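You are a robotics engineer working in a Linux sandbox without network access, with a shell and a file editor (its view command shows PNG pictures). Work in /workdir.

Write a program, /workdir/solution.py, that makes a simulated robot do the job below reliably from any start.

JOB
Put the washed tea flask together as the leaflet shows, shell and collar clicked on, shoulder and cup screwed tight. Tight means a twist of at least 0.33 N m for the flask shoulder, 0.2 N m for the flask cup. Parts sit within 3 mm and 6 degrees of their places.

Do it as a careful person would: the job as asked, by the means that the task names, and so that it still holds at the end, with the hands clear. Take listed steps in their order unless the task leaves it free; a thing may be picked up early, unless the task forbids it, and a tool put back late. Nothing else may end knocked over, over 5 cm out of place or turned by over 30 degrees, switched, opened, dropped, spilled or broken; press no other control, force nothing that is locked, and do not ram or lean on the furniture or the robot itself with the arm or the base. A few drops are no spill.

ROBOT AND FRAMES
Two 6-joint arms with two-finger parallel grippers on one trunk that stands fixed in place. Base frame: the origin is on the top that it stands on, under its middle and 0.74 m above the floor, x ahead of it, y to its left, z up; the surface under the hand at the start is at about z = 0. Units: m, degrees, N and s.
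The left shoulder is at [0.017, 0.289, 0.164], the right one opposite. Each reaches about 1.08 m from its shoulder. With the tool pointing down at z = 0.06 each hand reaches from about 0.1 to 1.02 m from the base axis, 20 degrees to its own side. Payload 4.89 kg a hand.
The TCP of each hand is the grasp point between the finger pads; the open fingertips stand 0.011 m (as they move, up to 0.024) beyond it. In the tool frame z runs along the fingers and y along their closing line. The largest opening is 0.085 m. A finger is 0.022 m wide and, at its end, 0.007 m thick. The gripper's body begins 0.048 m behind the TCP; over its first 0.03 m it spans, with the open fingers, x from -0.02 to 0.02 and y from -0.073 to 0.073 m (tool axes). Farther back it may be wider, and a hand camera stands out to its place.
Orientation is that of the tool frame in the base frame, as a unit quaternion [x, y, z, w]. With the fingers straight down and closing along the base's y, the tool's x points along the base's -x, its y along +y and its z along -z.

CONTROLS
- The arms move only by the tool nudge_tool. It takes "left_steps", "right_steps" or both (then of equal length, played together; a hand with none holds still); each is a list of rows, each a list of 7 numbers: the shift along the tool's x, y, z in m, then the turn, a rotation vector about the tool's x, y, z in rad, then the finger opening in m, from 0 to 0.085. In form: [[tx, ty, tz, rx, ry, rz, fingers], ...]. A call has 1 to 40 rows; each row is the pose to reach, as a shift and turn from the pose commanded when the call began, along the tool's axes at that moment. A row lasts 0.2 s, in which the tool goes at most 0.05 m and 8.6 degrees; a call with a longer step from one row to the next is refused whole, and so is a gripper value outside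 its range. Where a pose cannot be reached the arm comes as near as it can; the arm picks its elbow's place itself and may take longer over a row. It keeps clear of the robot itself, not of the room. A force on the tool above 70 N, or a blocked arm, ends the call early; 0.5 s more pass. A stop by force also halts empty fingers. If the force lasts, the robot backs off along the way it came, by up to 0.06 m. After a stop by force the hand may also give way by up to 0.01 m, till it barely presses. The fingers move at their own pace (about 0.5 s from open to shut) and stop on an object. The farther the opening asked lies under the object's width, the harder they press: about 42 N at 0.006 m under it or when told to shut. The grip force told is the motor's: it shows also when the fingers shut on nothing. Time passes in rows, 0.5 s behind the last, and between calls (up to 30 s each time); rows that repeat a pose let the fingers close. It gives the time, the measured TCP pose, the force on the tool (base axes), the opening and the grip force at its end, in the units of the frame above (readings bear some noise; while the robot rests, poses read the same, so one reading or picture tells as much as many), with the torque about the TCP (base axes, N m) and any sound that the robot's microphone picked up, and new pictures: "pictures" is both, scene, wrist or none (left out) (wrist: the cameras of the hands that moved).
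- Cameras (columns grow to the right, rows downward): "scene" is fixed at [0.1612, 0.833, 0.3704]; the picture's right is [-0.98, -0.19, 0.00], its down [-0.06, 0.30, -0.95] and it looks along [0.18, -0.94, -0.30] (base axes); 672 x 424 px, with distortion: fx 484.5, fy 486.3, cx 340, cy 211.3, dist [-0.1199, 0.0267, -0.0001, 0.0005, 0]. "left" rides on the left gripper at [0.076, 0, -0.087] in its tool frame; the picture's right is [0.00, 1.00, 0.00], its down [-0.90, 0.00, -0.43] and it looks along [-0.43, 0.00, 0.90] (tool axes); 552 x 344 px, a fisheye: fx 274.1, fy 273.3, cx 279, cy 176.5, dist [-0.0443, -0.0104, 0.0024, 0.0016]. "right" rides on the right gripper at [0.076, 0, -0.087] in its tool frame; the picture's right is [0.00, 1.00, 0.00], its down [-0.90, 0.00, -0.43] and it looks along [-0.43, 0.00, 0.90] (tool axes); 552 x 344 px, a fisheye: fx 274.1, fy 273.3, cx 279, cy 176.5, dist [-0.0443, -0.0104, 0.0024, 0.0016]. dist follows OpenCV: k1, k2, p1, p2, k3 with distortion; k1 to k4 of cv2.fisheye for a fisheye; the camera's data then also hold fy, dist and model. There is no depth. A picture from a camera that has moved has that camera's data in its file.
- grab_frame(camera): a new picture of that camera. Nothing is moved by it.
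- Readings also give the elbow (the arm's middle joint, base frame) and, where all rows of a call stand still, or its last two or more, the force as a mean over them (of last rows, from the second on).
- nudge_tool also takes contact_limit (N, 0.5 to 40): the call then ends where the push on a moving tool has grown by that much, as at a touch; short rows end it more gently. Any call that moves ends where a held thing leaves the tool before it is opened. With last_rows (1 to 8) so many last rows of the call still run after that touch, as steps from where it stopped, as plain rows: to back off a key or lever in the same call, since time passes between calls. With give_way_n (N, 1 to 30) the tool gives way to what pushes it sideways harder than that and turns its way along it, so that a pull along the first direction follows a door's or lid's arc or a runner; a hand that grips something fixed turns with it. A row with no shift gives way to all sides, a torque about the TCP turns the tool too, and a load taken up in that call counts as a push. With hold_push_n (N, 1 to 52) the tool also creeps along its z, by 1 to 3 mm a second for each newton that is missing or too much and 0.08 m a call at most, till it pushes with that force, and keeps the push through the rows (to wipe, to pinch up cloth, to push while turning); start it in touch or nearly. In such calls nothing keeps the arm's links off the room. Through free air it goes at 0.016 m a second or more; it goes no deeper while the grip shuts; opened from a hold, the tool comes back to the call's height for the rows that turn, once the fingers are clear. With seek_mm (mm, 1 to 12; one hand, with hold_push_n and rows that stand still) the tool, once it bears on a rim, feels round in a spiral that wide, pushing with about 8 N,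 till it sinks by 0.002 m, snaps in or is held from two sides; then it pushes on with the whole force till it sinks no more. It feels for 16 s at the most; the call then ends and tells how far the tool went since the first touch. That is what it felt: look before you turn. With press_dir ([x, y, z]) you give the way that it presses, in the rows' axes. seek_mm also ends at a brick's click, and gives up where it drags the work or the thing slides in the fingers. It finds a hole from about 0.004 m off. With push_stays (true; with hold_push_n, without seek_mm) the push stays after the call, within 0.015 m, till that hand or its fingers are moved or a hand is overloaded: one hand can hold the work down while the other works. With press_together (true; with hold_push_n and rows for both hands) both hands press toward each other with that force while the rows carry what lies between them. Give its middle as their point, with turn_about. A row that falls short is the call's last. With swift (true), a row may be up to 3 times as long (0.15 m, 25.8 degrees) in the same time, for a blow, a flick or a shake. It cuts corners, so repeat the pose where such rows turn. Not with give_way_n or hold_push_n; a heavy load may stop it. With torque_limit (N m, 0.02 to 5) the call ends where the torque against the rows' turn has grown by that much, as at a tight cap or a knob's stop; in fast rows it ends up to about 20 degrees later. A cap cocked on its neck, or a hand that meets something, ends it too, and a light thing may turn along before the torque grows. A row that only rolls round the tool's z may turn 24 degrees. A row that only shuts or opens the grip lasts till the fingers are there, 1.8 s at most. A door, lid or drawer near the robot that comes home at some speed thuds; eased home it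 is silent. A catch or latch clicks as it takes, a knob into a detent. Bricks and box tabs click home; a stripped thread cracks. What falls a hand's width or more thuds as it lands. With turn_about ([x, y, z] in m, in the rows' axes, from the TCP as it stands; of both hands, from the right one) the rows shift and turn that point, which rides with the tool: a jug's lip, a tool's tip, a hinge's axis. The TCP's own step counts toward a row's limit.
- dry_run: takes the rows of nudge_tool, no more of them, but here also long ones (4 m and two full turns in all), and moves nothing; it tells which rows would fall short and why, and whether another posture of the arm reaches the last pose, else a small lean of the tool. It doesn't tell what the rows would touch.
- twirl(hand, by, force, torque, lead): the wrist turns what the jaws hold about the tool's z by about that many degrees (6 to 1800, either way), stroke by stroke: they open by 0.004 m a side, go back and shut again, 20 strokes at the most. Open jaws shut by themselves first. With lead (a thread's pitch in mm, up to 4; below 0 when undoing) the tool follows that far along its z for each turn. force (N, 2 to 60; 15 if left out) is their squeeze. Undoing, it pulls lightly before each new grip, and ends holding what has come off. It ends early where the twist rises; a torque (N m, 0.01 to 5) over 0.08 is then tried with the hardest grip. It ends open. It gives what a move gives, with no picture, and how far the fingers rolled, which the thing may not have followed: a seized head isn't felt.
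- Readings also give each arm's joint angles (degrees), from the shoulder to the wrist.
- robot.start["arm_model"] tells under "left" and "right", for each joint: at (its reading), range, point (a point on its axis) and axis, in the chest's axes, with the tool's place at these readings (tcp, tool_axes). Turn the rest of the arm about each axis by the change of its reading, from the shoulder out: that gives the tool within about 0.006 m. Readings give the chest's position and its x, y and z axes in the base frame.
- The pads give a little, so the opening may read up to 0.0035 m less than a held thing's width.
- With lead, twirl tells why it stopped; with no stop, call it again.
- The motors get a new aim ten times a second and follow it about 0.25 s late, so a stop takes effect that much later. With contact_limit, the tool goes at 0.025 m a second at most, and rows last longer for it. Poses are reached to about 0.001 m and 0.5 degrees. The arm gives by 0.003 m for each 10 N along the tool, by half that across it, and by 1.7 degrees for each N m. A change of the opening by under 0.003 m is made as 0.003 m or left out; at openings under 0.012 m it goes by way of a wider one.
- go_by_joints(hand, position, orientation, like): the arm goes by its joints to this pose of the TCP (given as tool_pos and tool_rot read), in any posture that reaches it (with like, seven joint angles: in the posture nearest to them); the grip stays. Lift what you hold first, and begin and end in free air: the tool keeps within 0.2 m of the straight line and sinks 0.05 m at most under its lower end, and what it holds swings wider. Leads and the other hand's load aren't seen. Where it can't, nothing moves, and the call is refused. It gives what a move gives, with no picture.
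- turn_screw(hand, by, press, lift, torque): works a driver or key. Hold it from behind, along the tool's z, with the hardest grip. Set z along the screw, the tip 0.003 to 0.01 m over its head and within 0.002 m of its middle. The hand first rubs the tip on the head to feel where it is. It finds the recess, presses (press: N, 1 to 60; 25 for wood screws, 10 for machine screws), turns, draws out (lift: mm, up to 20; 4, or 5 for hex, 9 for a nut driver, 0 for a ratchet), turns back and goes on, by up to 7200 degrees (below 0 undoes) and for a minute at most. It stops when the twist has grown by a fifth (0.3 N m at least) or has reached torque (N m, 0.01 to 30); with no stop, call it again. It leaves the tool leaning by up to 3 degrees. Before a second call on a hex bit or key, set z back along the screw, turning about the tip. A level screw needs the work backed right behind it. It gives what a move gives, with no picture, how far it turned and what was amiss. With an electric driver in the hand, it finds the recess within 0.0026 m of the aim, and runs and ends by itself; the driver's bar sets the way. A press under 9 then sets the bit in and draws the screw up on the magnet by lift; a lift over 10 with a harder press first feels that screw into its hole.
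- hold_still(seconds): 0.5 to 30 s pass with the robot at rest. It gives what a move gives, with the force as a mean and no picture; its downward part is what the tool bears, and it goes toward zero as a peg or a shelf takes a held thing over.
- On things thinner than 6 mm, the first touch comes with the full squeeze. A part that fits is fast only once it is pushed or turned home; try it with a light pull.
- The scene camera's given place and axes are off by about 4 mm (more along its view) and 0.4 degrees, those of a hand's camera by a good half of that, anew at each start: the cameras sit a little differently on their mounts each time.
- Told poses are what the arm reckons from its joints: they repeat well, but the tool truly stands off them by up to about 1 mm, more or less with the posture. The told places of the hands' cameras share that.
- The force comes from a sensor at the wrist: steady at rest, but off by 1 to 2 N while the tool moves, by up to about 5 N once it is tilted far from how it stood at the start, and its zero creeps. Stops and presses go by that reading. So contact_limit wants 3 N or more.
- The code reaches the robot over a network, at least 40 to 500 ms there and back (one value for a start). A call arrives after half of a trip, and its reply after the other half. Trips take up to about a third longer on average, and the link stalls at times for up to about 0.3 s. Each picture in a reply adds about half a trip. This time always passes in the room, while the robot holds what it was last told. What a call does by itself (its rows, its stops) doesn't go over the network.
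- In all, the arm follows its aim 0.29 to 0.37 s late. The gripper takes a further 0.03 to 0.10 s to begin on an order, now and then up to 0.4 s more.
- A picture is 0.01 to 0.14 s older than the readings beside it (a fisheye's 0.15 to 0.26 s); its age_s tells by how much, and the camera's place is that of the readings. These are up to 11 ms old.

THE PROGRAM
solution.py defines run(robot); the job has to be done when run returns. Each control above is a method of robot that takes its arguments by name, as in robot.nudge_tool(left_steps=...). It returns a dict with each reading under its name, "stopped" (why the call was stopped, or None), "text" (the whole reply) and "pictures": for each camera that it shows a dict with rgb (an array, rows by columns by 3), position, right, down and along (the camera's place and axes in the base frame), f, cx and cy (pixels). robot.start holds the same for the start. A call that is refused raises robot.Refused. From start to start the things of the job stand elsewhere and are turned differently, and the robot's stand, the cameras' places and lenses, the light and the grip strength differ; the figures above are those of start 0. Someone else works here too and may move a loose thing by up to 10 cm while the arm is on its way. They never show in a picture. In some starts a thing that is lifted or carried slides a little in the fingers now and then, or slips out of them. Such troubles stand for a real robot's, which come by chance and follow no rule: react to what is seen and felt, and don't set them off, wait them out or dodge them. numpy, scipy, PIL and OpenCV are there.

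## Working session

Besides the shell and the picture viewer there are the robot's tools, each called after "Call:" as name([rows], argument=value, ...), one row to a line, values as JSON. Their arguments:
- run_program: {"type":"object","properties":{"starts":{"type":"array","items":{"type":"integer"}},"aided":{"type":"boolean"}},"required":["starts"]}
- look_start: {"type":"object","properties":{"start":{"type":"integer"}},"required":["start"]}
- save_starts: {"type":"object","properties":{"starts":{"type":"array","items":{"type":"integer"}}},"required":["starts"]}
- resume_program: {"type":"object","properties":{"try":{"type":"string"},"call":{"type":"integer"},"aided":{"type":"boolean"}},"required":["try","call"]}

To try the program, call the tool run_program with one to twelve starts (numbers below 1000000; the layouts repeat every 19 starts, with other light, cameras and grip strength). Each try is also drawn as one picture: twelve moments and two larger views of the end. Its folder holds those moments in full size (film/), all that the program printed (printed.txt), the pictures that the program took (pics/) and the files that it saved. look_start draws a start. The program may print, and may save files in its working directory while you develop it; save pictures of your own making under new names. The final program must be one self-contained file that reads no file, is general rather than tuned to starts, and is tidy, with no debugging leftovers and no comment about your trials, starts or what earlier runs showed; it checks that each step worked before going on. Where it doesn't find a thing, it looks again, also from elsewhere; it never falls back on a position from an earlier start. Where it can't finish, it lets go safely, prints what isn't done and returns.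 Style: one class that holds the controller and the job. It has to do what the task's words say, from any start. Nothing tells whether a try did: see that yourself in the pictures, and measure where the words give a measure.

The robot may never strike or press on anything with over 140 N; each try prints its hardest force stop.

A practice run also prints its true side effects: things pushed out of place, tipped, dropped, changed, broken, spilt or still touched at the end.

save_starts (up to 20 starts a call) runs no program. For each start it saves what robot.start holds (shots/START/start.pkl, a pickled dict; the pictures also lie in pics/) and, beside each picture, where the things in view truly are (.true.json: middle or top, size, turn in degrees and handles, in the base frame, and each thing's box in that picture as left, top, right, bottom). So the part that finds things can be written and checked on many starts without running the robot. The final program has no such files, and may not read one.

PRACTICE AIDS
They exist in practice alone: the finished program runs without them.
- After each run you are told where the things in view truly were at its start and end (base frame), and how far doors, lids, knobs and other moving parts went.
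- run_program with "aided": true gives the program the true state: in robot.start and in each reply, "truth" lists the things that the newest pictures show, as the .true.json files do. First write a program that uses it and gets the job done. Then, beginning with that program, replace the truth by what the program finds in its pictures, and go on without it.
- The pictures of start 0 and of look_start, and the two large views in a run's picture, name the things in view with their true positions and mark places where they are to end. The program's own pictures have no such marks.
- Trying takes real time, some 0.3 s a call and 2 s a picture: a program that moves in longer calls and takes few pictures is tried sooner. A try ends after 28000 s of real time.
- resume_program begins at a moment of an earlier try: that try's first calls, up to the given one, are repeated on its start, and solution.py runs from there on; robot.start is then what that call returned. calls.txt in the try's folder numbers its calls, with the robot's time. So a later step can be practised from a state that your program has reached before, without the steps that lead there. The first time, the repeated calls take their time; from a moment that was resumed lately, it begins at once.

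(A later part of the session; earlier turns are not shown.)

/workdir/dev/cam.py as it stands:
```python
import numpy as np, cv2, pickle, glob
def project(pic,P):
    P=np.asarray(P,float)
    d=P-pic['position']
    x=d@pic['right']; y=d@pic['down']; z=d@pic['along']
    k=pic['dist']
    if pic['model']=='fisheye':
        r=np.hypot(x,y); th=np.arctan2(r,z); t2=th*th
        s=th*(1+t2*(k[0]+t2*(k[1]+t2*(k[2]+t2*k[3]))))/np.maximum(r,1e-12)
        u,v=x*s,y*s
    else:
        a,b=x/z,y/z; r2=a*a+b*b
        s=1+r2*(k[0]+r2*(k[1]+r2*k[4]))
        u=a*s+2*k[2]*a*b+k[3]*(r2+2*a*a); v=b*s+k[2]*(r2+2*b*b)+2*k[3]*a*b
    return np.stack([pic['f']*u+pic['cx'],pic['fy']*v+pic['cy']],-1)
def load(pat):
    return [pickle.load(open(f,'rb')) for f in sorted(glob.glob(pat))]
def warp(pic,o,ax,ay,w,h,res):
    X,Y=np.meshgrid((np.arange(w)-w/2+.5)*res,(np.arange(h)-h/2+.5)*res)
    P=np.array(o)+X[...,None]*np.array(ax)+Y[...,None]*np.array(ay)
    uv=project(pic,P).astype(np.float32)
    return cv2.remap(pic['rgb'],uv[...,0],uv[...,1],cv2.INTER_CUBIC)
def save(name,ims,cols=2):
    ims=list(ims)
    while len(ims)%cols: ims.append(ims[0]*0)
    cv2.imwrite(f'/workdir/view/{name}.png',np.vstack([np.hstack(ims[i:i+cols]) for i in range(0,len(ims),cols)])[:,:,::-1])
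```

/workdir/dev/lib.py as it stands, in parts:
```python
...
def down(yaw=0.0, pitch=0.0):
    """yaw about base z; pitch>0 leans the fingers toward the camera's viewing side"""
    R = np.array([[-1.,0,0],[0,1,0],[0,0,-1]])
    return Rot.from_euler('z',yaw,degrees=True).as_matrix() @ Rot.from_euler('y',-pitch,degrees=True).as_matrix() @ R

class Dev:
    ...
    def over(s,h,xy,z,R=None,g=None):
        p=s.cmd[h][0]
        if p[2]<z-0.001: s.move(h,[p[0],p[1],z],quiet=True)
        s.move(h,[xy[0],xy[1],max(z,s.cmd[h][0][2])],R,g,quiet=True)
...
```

```bash
cd /workdir; cat dev/lay.py; python3 - <<'E'
import json,glob,numpy as np,pickle
L={}
for s in range(19):
    T={}
    for f in glob.glob(f'shots/{s}/pics/*.true.json'):
        d=json.load(open(f))
        for t in (d if isinstance(d,list) else d.get('things',d)):
            n=t['name'].split()[-1]
            if n=='tray': n='tray'+('L' if t['centre'][1]>0 else 'R')
            T[n]=t
    L[s]=T
    print(s,' '.join(f"{n}({t['centre'][0]:.2f},{t['centre'][1]:.2f})" for n,t in sorted(T.items())))
st=pickle.load(open('shots/0/start.pkl','rb'))
print(st['arm_model']['left']); print(st['arm_model']['right'])
E
```

```text
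import json,pickle,numpy as np,cv2
ims=[]
for s in range(19):
    d=pickle.load(open(f'shots/{s}/start.pkl','rb'))
    T={}
    for c in ['scene','left','right']:
        for t in json.load(open(f'shots/{s}/pics/000_{c}.true.json'))['things']:
            T[(t['name'],tuple(t['centre']))]=t
    print('== start',s,'scene',d['pictures']['scene']['position'],d['pictures']['scene']['rgb'].shape,d['pictures']['scene']['f'],'L',d['left_tool_pos'],'R',d['right_tool_pos'],d['chest position'], d['pictures']['left']['rgb'].shape, d['pictures']['left']['f'],d['pictures']['left']['model'])
    print('   ','; '.join(f"{t['name'].split()[-1]} {t['centre'][0]:.3f} {t['centre'][1]:.3f} {t['centre'][2]:.3f} y{t['yaw']:.0f}"+(f" T{t['tilt']}" if t['tilt'] else '') for t in T.values()))
    im=d['pictures']['scene']['rgb'][:,:,::-1].copy()
    im=cv2.resize(im,(672,424))
    cv2.putText(im,str(s),(10,30),0,1,(0,255,255),2)
    ims.append(im)
ims.append(ims[0]*0)
for k in range(0,20,6):
    a=ims[k:k+6]
    while len(a)<6:a.append(ims[0]*0)
    cv2.imwrite(f'view/sc{k//6}.png',np.vstack([np.hstack(a[i:i+2]) for i in (0,2,4)]))
0 collar(0.20,-0.34) cork(0.39,0.25) cup(0.33,-0.41) foot(0.29,-0.06) leaflet(0.64,-0.02) liner(0.46,-0.02) pad(0.26,0.12) seal(0.34,0.32) shell(0.40,-0.24) shoulder(0.21,-0.23) strainer(0.34,0.24) trayL(0.35,0.21)
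1 collar(0.23,-0.38) cork(0.31,0.23) cup(0.33,-0.43) foot(0.29,-0.08) leaflet(0.63,-0.15) liner(0.36,0.05) pad(0.25,0.07) seal(0.42,0.29) shell(0.40,-0.29) shoulder(0.24,-0.26) strainer(0.31,0.17) trayL(0.34,0.17) trayR(0.33,-0.34)
2 collar(0.28,-0.20) cork(0.38,0.37) cup(0.42,-0.30) foot(0.35,0.07) leaflet(0.69,0.06) liner(0.49,0.21) pad(0.37,0.20) seal(0.49,0.33) shell(0.43,-0.12) shoulder(0.29,-0.09) strainer(0.30,0.42) trayL(0.40,0.32) trayR(0.38,-0.18)
3 collar(0.20,-0.35) cork(0.19,0.22) cup(0.32,-0.43) foot(0.25,-0.07) leaflet(0.59,-0.06) liner(0.32,0.13) pad(0.19,0.07) seal(0.19,0.29) shell(0.39,-0.23) shoulder(0.21,-0.24) strainer(0.26,0.29) trayL(0.30,0.17) trayR(0.30,-0.33)
4 collar(0.30,-0.26) cork(0.39,0.31) cup(0.37,-0.35) foot(0.35,0.02) leaflet(0.69,-0.01) liner(0.52,0.03) pad(0.31,0.17) seal(0.50,0.26) shell(0.47,-0.14) shoulder(0.31,-0.14) strainer(0.37,0.25) trayL(0.40,0.27) trayR(0.40,-0.23)
5 collar(0.26,-0.27) cork(0.42,0.38) cup(0.38,-0.35) foot(0.37,0.01) leaflet(0.68,-0.01) liner(0.51,0.12) pad(0.34,0.13) seal(0.36,0.26) shell(0.44,-0.20) shoulder(0.28,-0.16) strainer(0.48,0.28) trayL(0.39,0.25) trayR(0.36,-0.25)
6 collar(0.30,-0.20) cork(0.37,0.31) cup(0.43,-0.30) foot(0.34,0.05) leaflet(0.69,0.07) liner(0.47,0.06) pad(0.33,0.19) seal(0.47,0.44) shell(0.46,-0.11) shoulder(0.32,-0.09) strainer(0.29,0.45) trayL(0.39,0.31) trayR(0.40,-0.17)
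7 collar(0.27,-0.31) cork(0.32,0.23) cup(0.44,-0.41) foot(0.35,-0.02) leaflet(0.69,-0.04) liner(0.50,-0.04) pad(0.27,0.11) seal(0.37,0.35) shell(0.43,-0.25) shoulder(0.30,-0.20) strainer(0.45,0.34) trayL(0.40,0.21) trayR(0.38,-0.30)
8 collar(0.29,-0.37) cork(0.41,0.26) cup(0.40,-0.40) foot(0.34,-0.08) leaflet(0.69,-0.08) liner(0.41,0.13) pad(0.31,0.04) seal(0.31,0.14) shell(0.43,-0.28) shoulder(0.29,-0.25) strainer(0.47,0.23) trayL(0.40,0.17) trayR(0.39,-0.33)
9 collar(0.25,-0.29) cork(0.34,0.38) cup(0.41,-0.35) foot(0.30,0.03) leaflet(0.69,0.06) liner(0.43,-0.01) pad(0.34,0.16) seal(0.30,0.31) shell(0.44,-0.17) shoulder(0.27,-0.17) strainer(0.44,0.25) trayL(0.39,0.27) trayR(0.35,-0.26)
10 collar(0.20,-0.27) cork(0.25,0.39) cup(0.30,-0.35) foot(0.32,0.00) leaflet(0.64,0.00) liner(0.41,0.14) pad(0.22,0.17) seal(0.33,0.25) shell(0.39,-0.18) shoulder(0.22,-0.16) strainer(0.37,0.40) trayL(0.35,0.27) trayR(0.30,-0.25)
11 collar(0.23,-0.32) cork(0.44,0.22) cup(0.36,-0.37) foot(0.30,-0.03) leaflet(0.64,-0.05) liner(0.47,-0.02) pad(0.26,0.09) seal(0.26,0.27) shell(0.43,-0.16) shoulder(0.24,-0.21) strainer(0.33,0.28) trayL(0.34,0.21)
12 collar(0.26,-0.35) cork(0.29,0.24) cup(0.38,-0.45) foot(0.36,-0.07) leaflet(0.69,-0.08) liner(0.50,-0.07) pad(0.29,0.06) seal(0.34,0.15) shell(0.42,-0.29) shoulder(0.29,-0.24) strainer(0.36,0.24) trayL(0.40,0.17) trayR(0.37,-0.33)
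13 collar(0.25,-0.26) cork(0.34,0.27) cup(0.33,-0.35) foot(0.29,0.02) leaflet(0.65,0.02) liner(0.35,0.15) pad(0.26,0.17) seal(0.38,0.34) shell(0.40,-0.17) shoulder(0.27,-0.14) strainer(0.30,0.33) trayL(0.35,0.27) trayR(0.35,-0.23)
14 collar(0.25,-0.23) cork(0.30,0.45) cup(0.44,-0.29) foot(0.34,0.06) leaflet(0.68,0.07) liner(0.48,0.20) pad(0.30,0.22) seal(0.39,0.33) shell(0.41,-0.14) shoulder(0.27,-0.12) strainer(0.44,0.42) trayL(0.40,0.32) trayR(0.35,-0.21)
15 collar(0.26,-0.39) cork(0.50,0.18) cup(0.37,-0.44) foot(0.30,-0.09) leaflet(0.69,-0.10) liner(0.41,0.04) pad(0.31,0.07) seal(0.39,0.28) shell(0.41,-0.31) shoulder(0.28,-0.28) strainer(0.46,0.26) trayL(0.40,0.17) trayR(0.36,-0.36)
16 collar(0.24,-0.26) cork(0.50,0.25) cup(0.41,-0.36) foot(0.36,0.03) leaflet(0.69,0.05) liner(0.49,0.01) pad(0.27,0.17) seal(0.31,0.40) shell(0.41,-0.18) shoulder(0.27,-0.14) strainer(0.31,0.25) trayL(0.40,0.27) trayR(0.34,-0.24)
17 collar(0.28,-0.36) cork(0.49,0.17) cup(0.42,-0.42) foot(0.39,-0.09) leaflet(0.69,-0.14) liner(0.51,0.04) pad(0.34,0.07) seal(0.38,0.30) shell(0.46,-0.26) shoulder(0.30,-0.25) strainer(0.44,0.26) trayL(0.40,0.17) trayR(0.38,-0.33)
18 collar(0.26,-0.40) cork(0.35,0.22) cup(0.38,-0.45) foot(0.34,-0.08) leaflet(0.69,-0.09) liner(0.48,-0.08) pad(0.31,0.06) seal(0.29,0.28) shell(0.42,-0.27) shoulder(0.26,-0.28) strainer(0.43,0.32) trayL(0.39,0.17) trayR(0.36,-0.35)
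{'at': [18.11, 9.78, 0.0, 90.83, 100.62, 89.96, 18.17], 'range': [[-170.0, 170.0], [-95.0, 112.0], [0.0, 0.0], [2.0, 164.0], [-66.0, 273.0], [-170.0, 170.0], [-175.0, 175.0]], 'point': [[0.06, 0.42, 0.0], [0.0171, 0.2888, 0.0], [0.0171, 0.2888, 0.0], [0.1264, 0.3909, 0.4189], [0.4926, 0.2711, 0.3467], [0.4532, 0.1504, 0.3467], [0.5482, 0.1192, 0.2468]], 'axis': [[0.0, 0.0, -1.0], [0.3109, 0.9504, 0.0], [0.0, 0.0, 0.0], [0.3109, 0.9504, 0.0], [-0.3109, -0.9504, 0.0], [0.9504, -0.3109, 0.0003], [-0.0001, 0.0008, 1.0]], 'slides': [False, False, False, False, False, False, False], 'tcp': [0.5482, 0.1191, 0.1047], 'tool_axes': [[-1.0, -0.001, -0.0001], [-0.001, 1.0, -0.0008], [0.0001, -0.0008, -1.0]]}
{'at': [-10.2, 3.75, 0.0, 86.81, 90.69, 90.22, -10.35], 'range': [[-170.0, 170.0], [-95.0, 112.0], [0.0, 0.0], [2.0, 164.0], [-66.0, 273.0], [-170.0, 170.0], [-175.0, 175.0]], 'point': [[0.06, -0.42, 0.0], [0.0844, -0.2842, 0.0], [0.0844, -0.2842, 0.0], [0.0886, -0.418, 0.4241], [0.4744, -0.4874, 0.4203], [0.4969, -0.3624, 0.4203], [0.5954, -0.3805, 0.3205]], 'axis': [[0.0, 0.0, 1.0], [0.177, 0.9842, 0.0], [0.0, 0.0, 0.0], [0.177, 0.9842, 0.0], [-0.177, -0.9842, 0.0], [-0.9842, 0.177, -0.0022], [0.0015, -0.0041, -1.0]], 'slides': [False, False, False, False, False, False, False], 'tcp': [0.5957, -0.3811, 0.1784], 'tool_axes': [[-1.0, -0.0026, -0.0015], [-0.0026, 1.0, -0.0041], [0.0015, -0.0041, -1.0]]}
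```

```bash
cd /workdir; cat > dev/ex14.py <<'E'
def run(robot):
    d=Dev(robot)
    d.over('left',[0.42,0.36],0.36,down(),g=0.06)
    d.over('right',[0.42,-0.36],0.36,down(),g=0.06)
    def row(h,p,R):
        p0,R0=d.cmd[h]
        return list(R0.T@(np.array(p)-p0))+list(Rot.from_matrix(R0.T@R).as_rotvec())+[0.06]
    def test(h,xy,yaw,zs=(0.3,0.14,0.025)):
        rows=[row(h,[*xy,z],down(yaw)) for z in zs]
        t=robot.dry_run(**{h+'_steps':rows})['text']
        return t
    print(test('right',(0.2,-0.35),0))
    print(test('right',(0.2,-0.35),90))
    print(test('left',(0.2,-0.35),0))
    for h,pts in (('right',[(0.2,-0.35),(0.23,-0.38),(0.23,-0.32),(0.26,-0.40),(0.2,-0.27),(0.29,-0.4),(0.34,0),(0.25,0.39),(0.19,0.29)]),('left',[(0.25,0.39),(0.19,0.29),(0.19,0.22),(0.29,0.45),(0.34,0),(0.2,-0.35),(0.23,-0.38),(0.26,-0.4)])):
        for xy in pts:
            out=''
            for yaw in range(-150,180,30):
                t=test(h,xy,yaw)
                out+=' %4d:%s'%(yaw,'ok' if 'every row is in reach' in t else ('B' if 'body' in t else 'A' if 'other arm' in t else 'x'))
            print(h,xy,out)
E
cat dev/lib.py dev/ex14.py > solution.py
```

```text
(no output)
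```

Call:
run_program(starts=[3], aided=true)

```text
start 3: the program ran to its end; ended at 27 s after 194 calls; force stops 0; side effects: none; picture: runs/019_start3/film.png
truly, at the start (base frame, m): flask foot middle [0.251, -0.074, 0.01], turned -86.0 degrees; liner pad middle [0.192, 0.072, 0.014], turned 10.0 degrees; flask liner middle [0.315, 0.13, 0.097], turned 48.0 degrees; neck seal middle [0.19, 0.288, 0.01], turned 132.0 degrees; tea strainer middle [0.264, 0.29, 0.035], turned 53.0 degrees; flask cork middle [0.191, 0.216, 0.02], turned -164.0 degrees; flask shell middle [0.394, -0.225, 0.072], turned -158.0 degrees; flask shoulder middle [0.215, -0.24, 0.039], turned -90.0 degrees; pouring collar middle [0.2, -0.355, 0.012], turned -90.0 degrees; flask cup middle [0.324, -0.431, 0.039], turned 175.0 degrees; tea flask leaflet middle [0.594, -0.058, 0.133], turned -91.0 degrees; grey draining tray middle [0.3, 0.165, 0.007], turned -90.0 degrees; grey draining tray middle [0.3, -0.325, 0.006], turned -90.0 degrees
truly, at the end (base frame, m): flask foot middle [0.251, -0.074, 0.01], turned -86.0 degrees; liner pad middle [0.192, 0.072, 0.014], turned 10.0 degrees; flask liner middle [0.315, 0.13, 0.097], turned 48.0 degrees; neck seal middle [0.19, 0.288, 0.01], turned 132.0 degrees; tea strainer middle [0.264, 0.29, 0.035], turned 53.0 degrees; flask cork middle [0.191, 0.216, 0.02], turned -164.0 degrees; flask shell middle [0.394, -0.225, 0.072], turned -158.0 degrees; flask shoulder middle [0.215, -0.24, 0.039], turned -90.0 degrees; pouring collar middle [0.2, -0.355, 0.012], turned -90.0 degrees; flask cup middle [0.324, -0.431, 0.039], turned 175.0 degrees; grey draining tray middle [0.3, -0.325, 0.006], turned -90.0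 degrees; grey draining tray middle [0.3, 0.165, 0.007], turned -90.0 degrees; tea flask leaflet middle [0.594, -0.058, 0.133], turned -91.0 degrees; purple towel middle [0.245, 0.588, 0.015], its own corners [[0.296, 0.549, 0.001], [0.267, 0.641, 0.001], [0.163, 0.679, 0.002], [0.206, 0.433, 0.012]], 44% lying open
right hand would fall short: row 2, 3 (row 2: the arm would meet the robot's body; short by 0.107 m and 0.0 degrees; no clear posture reaches the last pose from here; it does with the tool turned by [-21.0, 21.0, 0.0] degrees about the base axes)
right hand would fall short: row 2, 3 (row 2: the arm would meet the robot's body; short by 0.115 m and 0.0 degrees; no clear posture reaches the last pose from here; it does with the tool turned by [-15.0, 0.0, 0.0] degrees about the base axes)
left hand would fall short: row 2, 3 (row 2: the arm would meet the other arm; short by 0.02 m and 0.0 degrees; no clear posture reaches the last pose from here; it does with the tool turned by [0.0, 30.0, 0.0] degrees about the base axes)
right (0.2, -0.35)  -150:B -120:B  -90:B  -60:B  -30:B    0:B   30:B   60:B   90:B  120:B  150:x
right (0.23, -0.38)  -150:B -120:B  -90:B  -60:B  -30:B    0:B   30:B   60:B   90:B  120:B  150:x
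right (0.23, -0.32)  -150:B -120:B  -90:B  -60:B  -30:B    0:B   30:B   60:B   90:B  120:B  150:B
right (0.26, -0.4)  -150:B -120:B  -90:B  -60:B  -30:B    0:B   30:B   60:B   90:B  120:B  150:x
right (0.2, -0.27)  -150:B -120:B  -90:B  -60:B  -30:B    0:B   30:B   60:B   90:B  120:B  150:B
right (0.29, -0.4)  -150:B -120:B  -90:B  -60:B  -30:B    0:B   30:B   60:B   90:B  120:B  150:x
right (0.34, 0)  -150:x -120:ok  -90:ok  -60:ok  -30:ok    0:ok   30:ok   60:ok   90:ok  120:ok  150:ok
right (0.25, 0.39)  -150:x -120:A  -90:A  -60:A  -30:A    0:A   30:A   60:A   90:A  120:A  150:A
right (0.19, 0.29)  -150:x -120:x  -90:A  -60:A  -30:A    0:A   30:A   60:A   90:A  120:A  150:A
left (0.25, 0.39)  -150:x -120:B  -90:B  -60:B  -30:B    0:B   30:B   60:B   90:B  120:B  150:B
left (0.19, 0.29)  -150:B -120:B  -90:B  -60:B  -30:B    0:B   30:B   60:B   90:B  120:B  150:B
left (0.19, 0.22)  -150:B -120:B  -90:B  -60:B  -30:B    0:B   30:B   60:B   90:B  120:B  150:B
left (0.29, 0.45)  -150:x -120:B  -90:B  -60:B  -30:B    0:B   30:B   60:B   90:B  120:B  150:B
left (0.34, 0)  -150:ok -120:ok  -90:ok  -60:ok  -30:ok    0:ok   30:ok   60:ok   90:ok  120:ok  150:x
left (0.2, -0.35)  -150:A -120:A  -90:A  -60:A  -30:A    0:A   30:A   60:A   90:A  120:x  150:x
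left (0.23, -0.38)  -150:A -120:A  -90:A  -60:A  -30:A    0:A   30:A   60:A   90:A  120:A  150:x
left (0.26, -0.4)  -150:A -120:A  -90:A  -60:A  -30:A    0:A   30:A   60:A   90:A  120:A  150:x
```

```bash
cd /workdir; cat > dev/ex14.py <<'E'
import re
def run(robot):
    d=Dev(robot)
    d.over('left',[0.42,0.36],0.36,down(),g=0.06)
    d.over('right',[0.42,-0.36],0.36,down(),g=0.06)
    def row(h,p,R):
        p0,R0=d.cmd[h]
        return list(R0.T@(np.array(p)-p0))+list(Rot.from_matrix(R0.T@R).as_rotvec())+[0.06]
    rs=np.arange(0.34,0.099,-0.01)
    for h,b,ang in (('right',(0.06,-0.42),20),('right',(0.06,-0.42),55),('left',(0.06,0.42),-10),('left',(0.06,0.42),-50)):
        u=np.array([np.cos(np.radians(ang)),np.sin(np.radians(ang))])
        for dyaw,lean in ((0,0),(90,0),(-90,0),(150,0),(0,-10),(0,-20),(0,-30),(40,-20),(-40,-20)):
            out=''
            for z in (0.02,0.06,0.12,0.2,0.3,0.38):
                rows=[row(h,[*(b+r*u),z],down(ang+(dyaw if abs(ang+dyaw)<170 else -dyaw),lean)) for r in rs]
                t=robot.dry_run(**{h+'_steps':rows})['text']
                m=re.search(r'\(row (\d+): ([^;]*)',t)
                out+='  z%.2f:%s'%(z,'%.2f%s'%(rs[int(m.group(1))-1],'B' if 'body' in m.group(2) else '('+m.group(2)[:30]+')') if m else 'all')
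            print(h,ang,dyaw,lean,out)
E
cat dev/lib.py dev/ex14.py > solution.py
```

```text
(no output)
```

Call:
run_program(starts=[3], aided=true)

```text
start 3: the program ran to its end; ended at 32 s after 220 calls; force stops 0; side effects: none; picture: runs/020_start3/film.png
truly, at the start (base frame, m): flask foot middle [0.251, -0.074, 0.01], turned -86.0 degrees; liner pad middle [0.192, 0.072, 0.014], turned 10.0 degrees; flask liner middle [0.315, 0.13, 0.097], turned 48.0 degrees; neck seal middle [0.19, 0.288, 0.01], turned 132.0 degrees; tea strainer middle [0.264, 0.29, 0.035], turned 53.0 degrees; flask cork middle [0.191, 0.216, 0.02], turned -164.0 degrees; flask shell middle [0.394, -0.225, 0.072], turned -158.0 degrees; flask shoulder middle [0.215, -0.24, 0.039], turned -90.0 degrees; pouring collar middle [0.2, -0.355, 0.012], turned -90.0 degrees; flask cup middle [0.324, -0.431, 0.039], turned 175.0 degrees; tea flask leaflet middle [0.594, -0.058, 0.133], turned -91.0 degrees; grey draining tray middle [0.3, 0.165, 0.007], turned -90.0 degrees; grey draining tray middle [0.3, -0.325, 0.006], turned -90.0 degrees
truly, at the end (base frame, m): flask foot middle [0.251, -0.074, 0.01], turned -86.0 degrees; liner pad middle [0.192, 0.072, 0.014], turned 10.0 degrees; flask liner middle [0.315, 0.13, 0.097], turned 48.0 degrees; neck seal middle [0.19, 0.288, 0.01], turned 132.0 degrees; tea strainer middle [0.264, 0.29, 0.035], turned 53.0 degrees; flask cork middle [0.191, 0.216, 0.02], turned -164.0 degrees; flask shell middle [0.394, -0.225, 0.072], turned -158.0 degrees; flask shoulder middle [0.215, -0.24, 0.039], turned -90.0 degrees; pouring collar middle [0.2, -0.355, 0.012], turned -90.0 degrees; flask cup middle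 [0.324, -0.431, 0.039], turned 175.0 degrees; grey draining tray middle [0.3, -0.325, 0.006], turned -90.0 degrees; grey draining tray middle [0.3, 0.165, 0.007], turned -90.0 degrees; tea flask leaflet middle [0.594, -0.058, 0.133], turned -91.0 degrees; purple towel middle [0.245, 0.588, 0.015], its own corners [[0.296, 0.549, 0.001], [0.267, 0.641, 0.001], [0.163, 0.679, 0.002], [0.206, 0.433, 0.012]], 44% lying open
an't take that pose f)
right 55 0 -10   z0.02:0.20B  z0.06:0.16B  z0.12:0.16B  z0.20:0.15B  z0.30:all  z0.38:all
right 55 0 -20   z0.02:0.15B  z0.06:0.14B  z0.12:0.14B  z0.20:0.13B  z0.30:all  z0.38:all
right 55 0 -30   z0.02:0.11B  z0.06:0.12B  z0.12:0.13B  z0.20:0.12B  z0.30:all  z0.38:all
right 55 40 -20   z0.02:0.17B  z0.06:0.14B  z0.12:0.14B  z0.20:0.12B  z0.30:all  z0.38:all
right 55 -40 -20   z0.02:0.19B  z0.06:0.18B  z0.12:0.15B  z0.20:0.15B  z0.30:all  z0.38:all
left -10 0 0   z0.02:0.25B  z0.06:0.21B  z0.12:0.18B  z0.20:0.17B  z0.30:0.13B  z0.38:0.13(the arm can't take that pose f)
left -10 90 0   z0.02:0.25B  z0.06:0.21B  z0.12:0.18B  z0.20:0.17B  z0.30:0.13B  z0.38:0.13(the arm can't take that pose f)
left -10 -90 0   z0.02:0.25B  z0.06:0.21B  z0.12:0.18B  z0.20:0.17B  z0.30:0.13B  z0.38:0.13(the arm can't take that pose f)
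left -10 150 0   z0.02:0.25B  z0.06:0.21B  z0.12:0.20B  z0.20:0.18B  z0.30:0.13B  z0.38:0.13(the arm can't take that pose f)
left -10 0 -10   z0.02:0.20B  z0.06:0.16B  z0.12:0.16B  z0.20:0.15B  z0.30:all  z0.38:all
left -10 0 -20   z0.02:0.15B  z0.06:0.14B  z0.12:0.14B  z0.20:0.13B  z0.30:all  z0.38:all
left -10 0 -30   z0.02:0.11B  z0.06:0.12B  z0.12:0.13B  z0.20:0.12B  z0.30:all  z0.38:all
left -10 40 -20   z0.02:0.19B  z0.06:0.18B  z0.12:0.15B  z0.20:0.15B  z0.30:all  z0.38:all
left -10 -40 -20   z0.02:0.17B  z0.06:0.14B  z0.12:0.14B  z0.20:0.12B  z0.30:all  z0.38:all
left -50 0 0   z0.02:0.25B  z0.06:0.21B  z0.12:0.18B  z0.20:0.17B  z0.30:0.13(the arm can't take that pose f)  z0.38:0.13(the arm can't take that pose f)
left -50 90 0   z0.02:0.25B  z0.06:0.21B  z0.12:0.18B  z0.20:0.17B  z0.30:0.13(the arm can't take that pose f)  z0.38:0.13(the arm can't take that pose f)
left -50 -90 0   z0.02:0.25B  z0.06:0.21B  z0.12:0.18B  z0.20:0.17B  z0.30:0.13(joint 6 at its end (1 is at th)  z0.38:0.13(joint 6 at its end (1 is at th)
left -50 150 0   z0.02:0.25B  z0.06:0.21B  z0.12:0.20B  z0.20:0.18B  z0.30:0.13(the arm can't take that pose f)  z0.38:0.13(the arm can't take that pose f)
left -50 0 -10   z0.02:0.20B  z0.06:0.16B  z0.12:0.16B  z0.20:0.15B  z0.30:all  z0.38:all
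left -50 0 -20   z0.02:0.15B  z0.06:0.14B  z0.12:0.14B  z0.20:0.13B  z0.30:all  z0.38:all
left -50 0 -30   z0.02:0.11B  z0.06:0.12B  z0.12:0.13B  z0.20:0.12B  z0.30:all  z0.38:all
left -50 40 -20   z0.02:0.19B  z0.06:0.18B  z0.12:0.15B  z0.20:0.15B  z0.30:all  z0.38:all
left -50 -40 -20   z0.02:0.18B  z0.06:0.14B  z0.12:0.14B  z0.20:0.12B  z0.30:all  z0.38:all
```

```bash
cd /workdir; python3 - <<'E'
import sys; sys.path.insert(0,'dev')
from cam import *
P=load('runs/009_start6/shot*right_shell[1-8].pkl')
save('a',[p['rgb'] for p in P[:4]]+[p['rgb'] for p in load('runs/009_start6/shot*left_foot[1-8].pkl')[:2]],2)
print(P[0].keys())
E
ls runs/016_start5/film | head -20; grep -n "left the\|leaves\|left its" -r runs/*/printed.txt | head -3 | cut -c1-400
```

```text
dict_keys(['position', 'right', 'down', 'along', 'f', 'cx', 'cy', 'fy', 'dist', 'model', 'age_s', 'rgb', 'truth', 'cam', 'left_pos', 'left_rot', 'left_w', 'right_pos', 'right_rot', 'right_w'])
00_223s.png
01_260s.png
02_274s.png
03_289s.png
04_305s.png
05_322s.png
06_358s.png
07_377s.png
08_397s.png
09_419s.png
10_442s.png
11_451s.png
runs/006_start5/printed.txt:2:t=12.6 left aim=[0.344  0.129  0.0325] at=[0.3434, 0.1294, 0.0323] yaw=0.0 F=[0.0, 0.4, -0.1] M=[-0.04, -0.01, 0.0] w=0.0524 gf=1.5 | ['stopped in row 3 (left hand): the held thing left the tool; the commanded pose is now the measured one']
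runs/016_start5/printed.txt:8:  raw 0.2 [0.3734, 0.0038, 0.2328] F [-0.2, 0.2, 0.4] M [-0.03, -0.04, 0.01] 0.0425 0.2 ['stopped in row 2 (right hand): the held thing left the tool; the commanded pose is now the']
```

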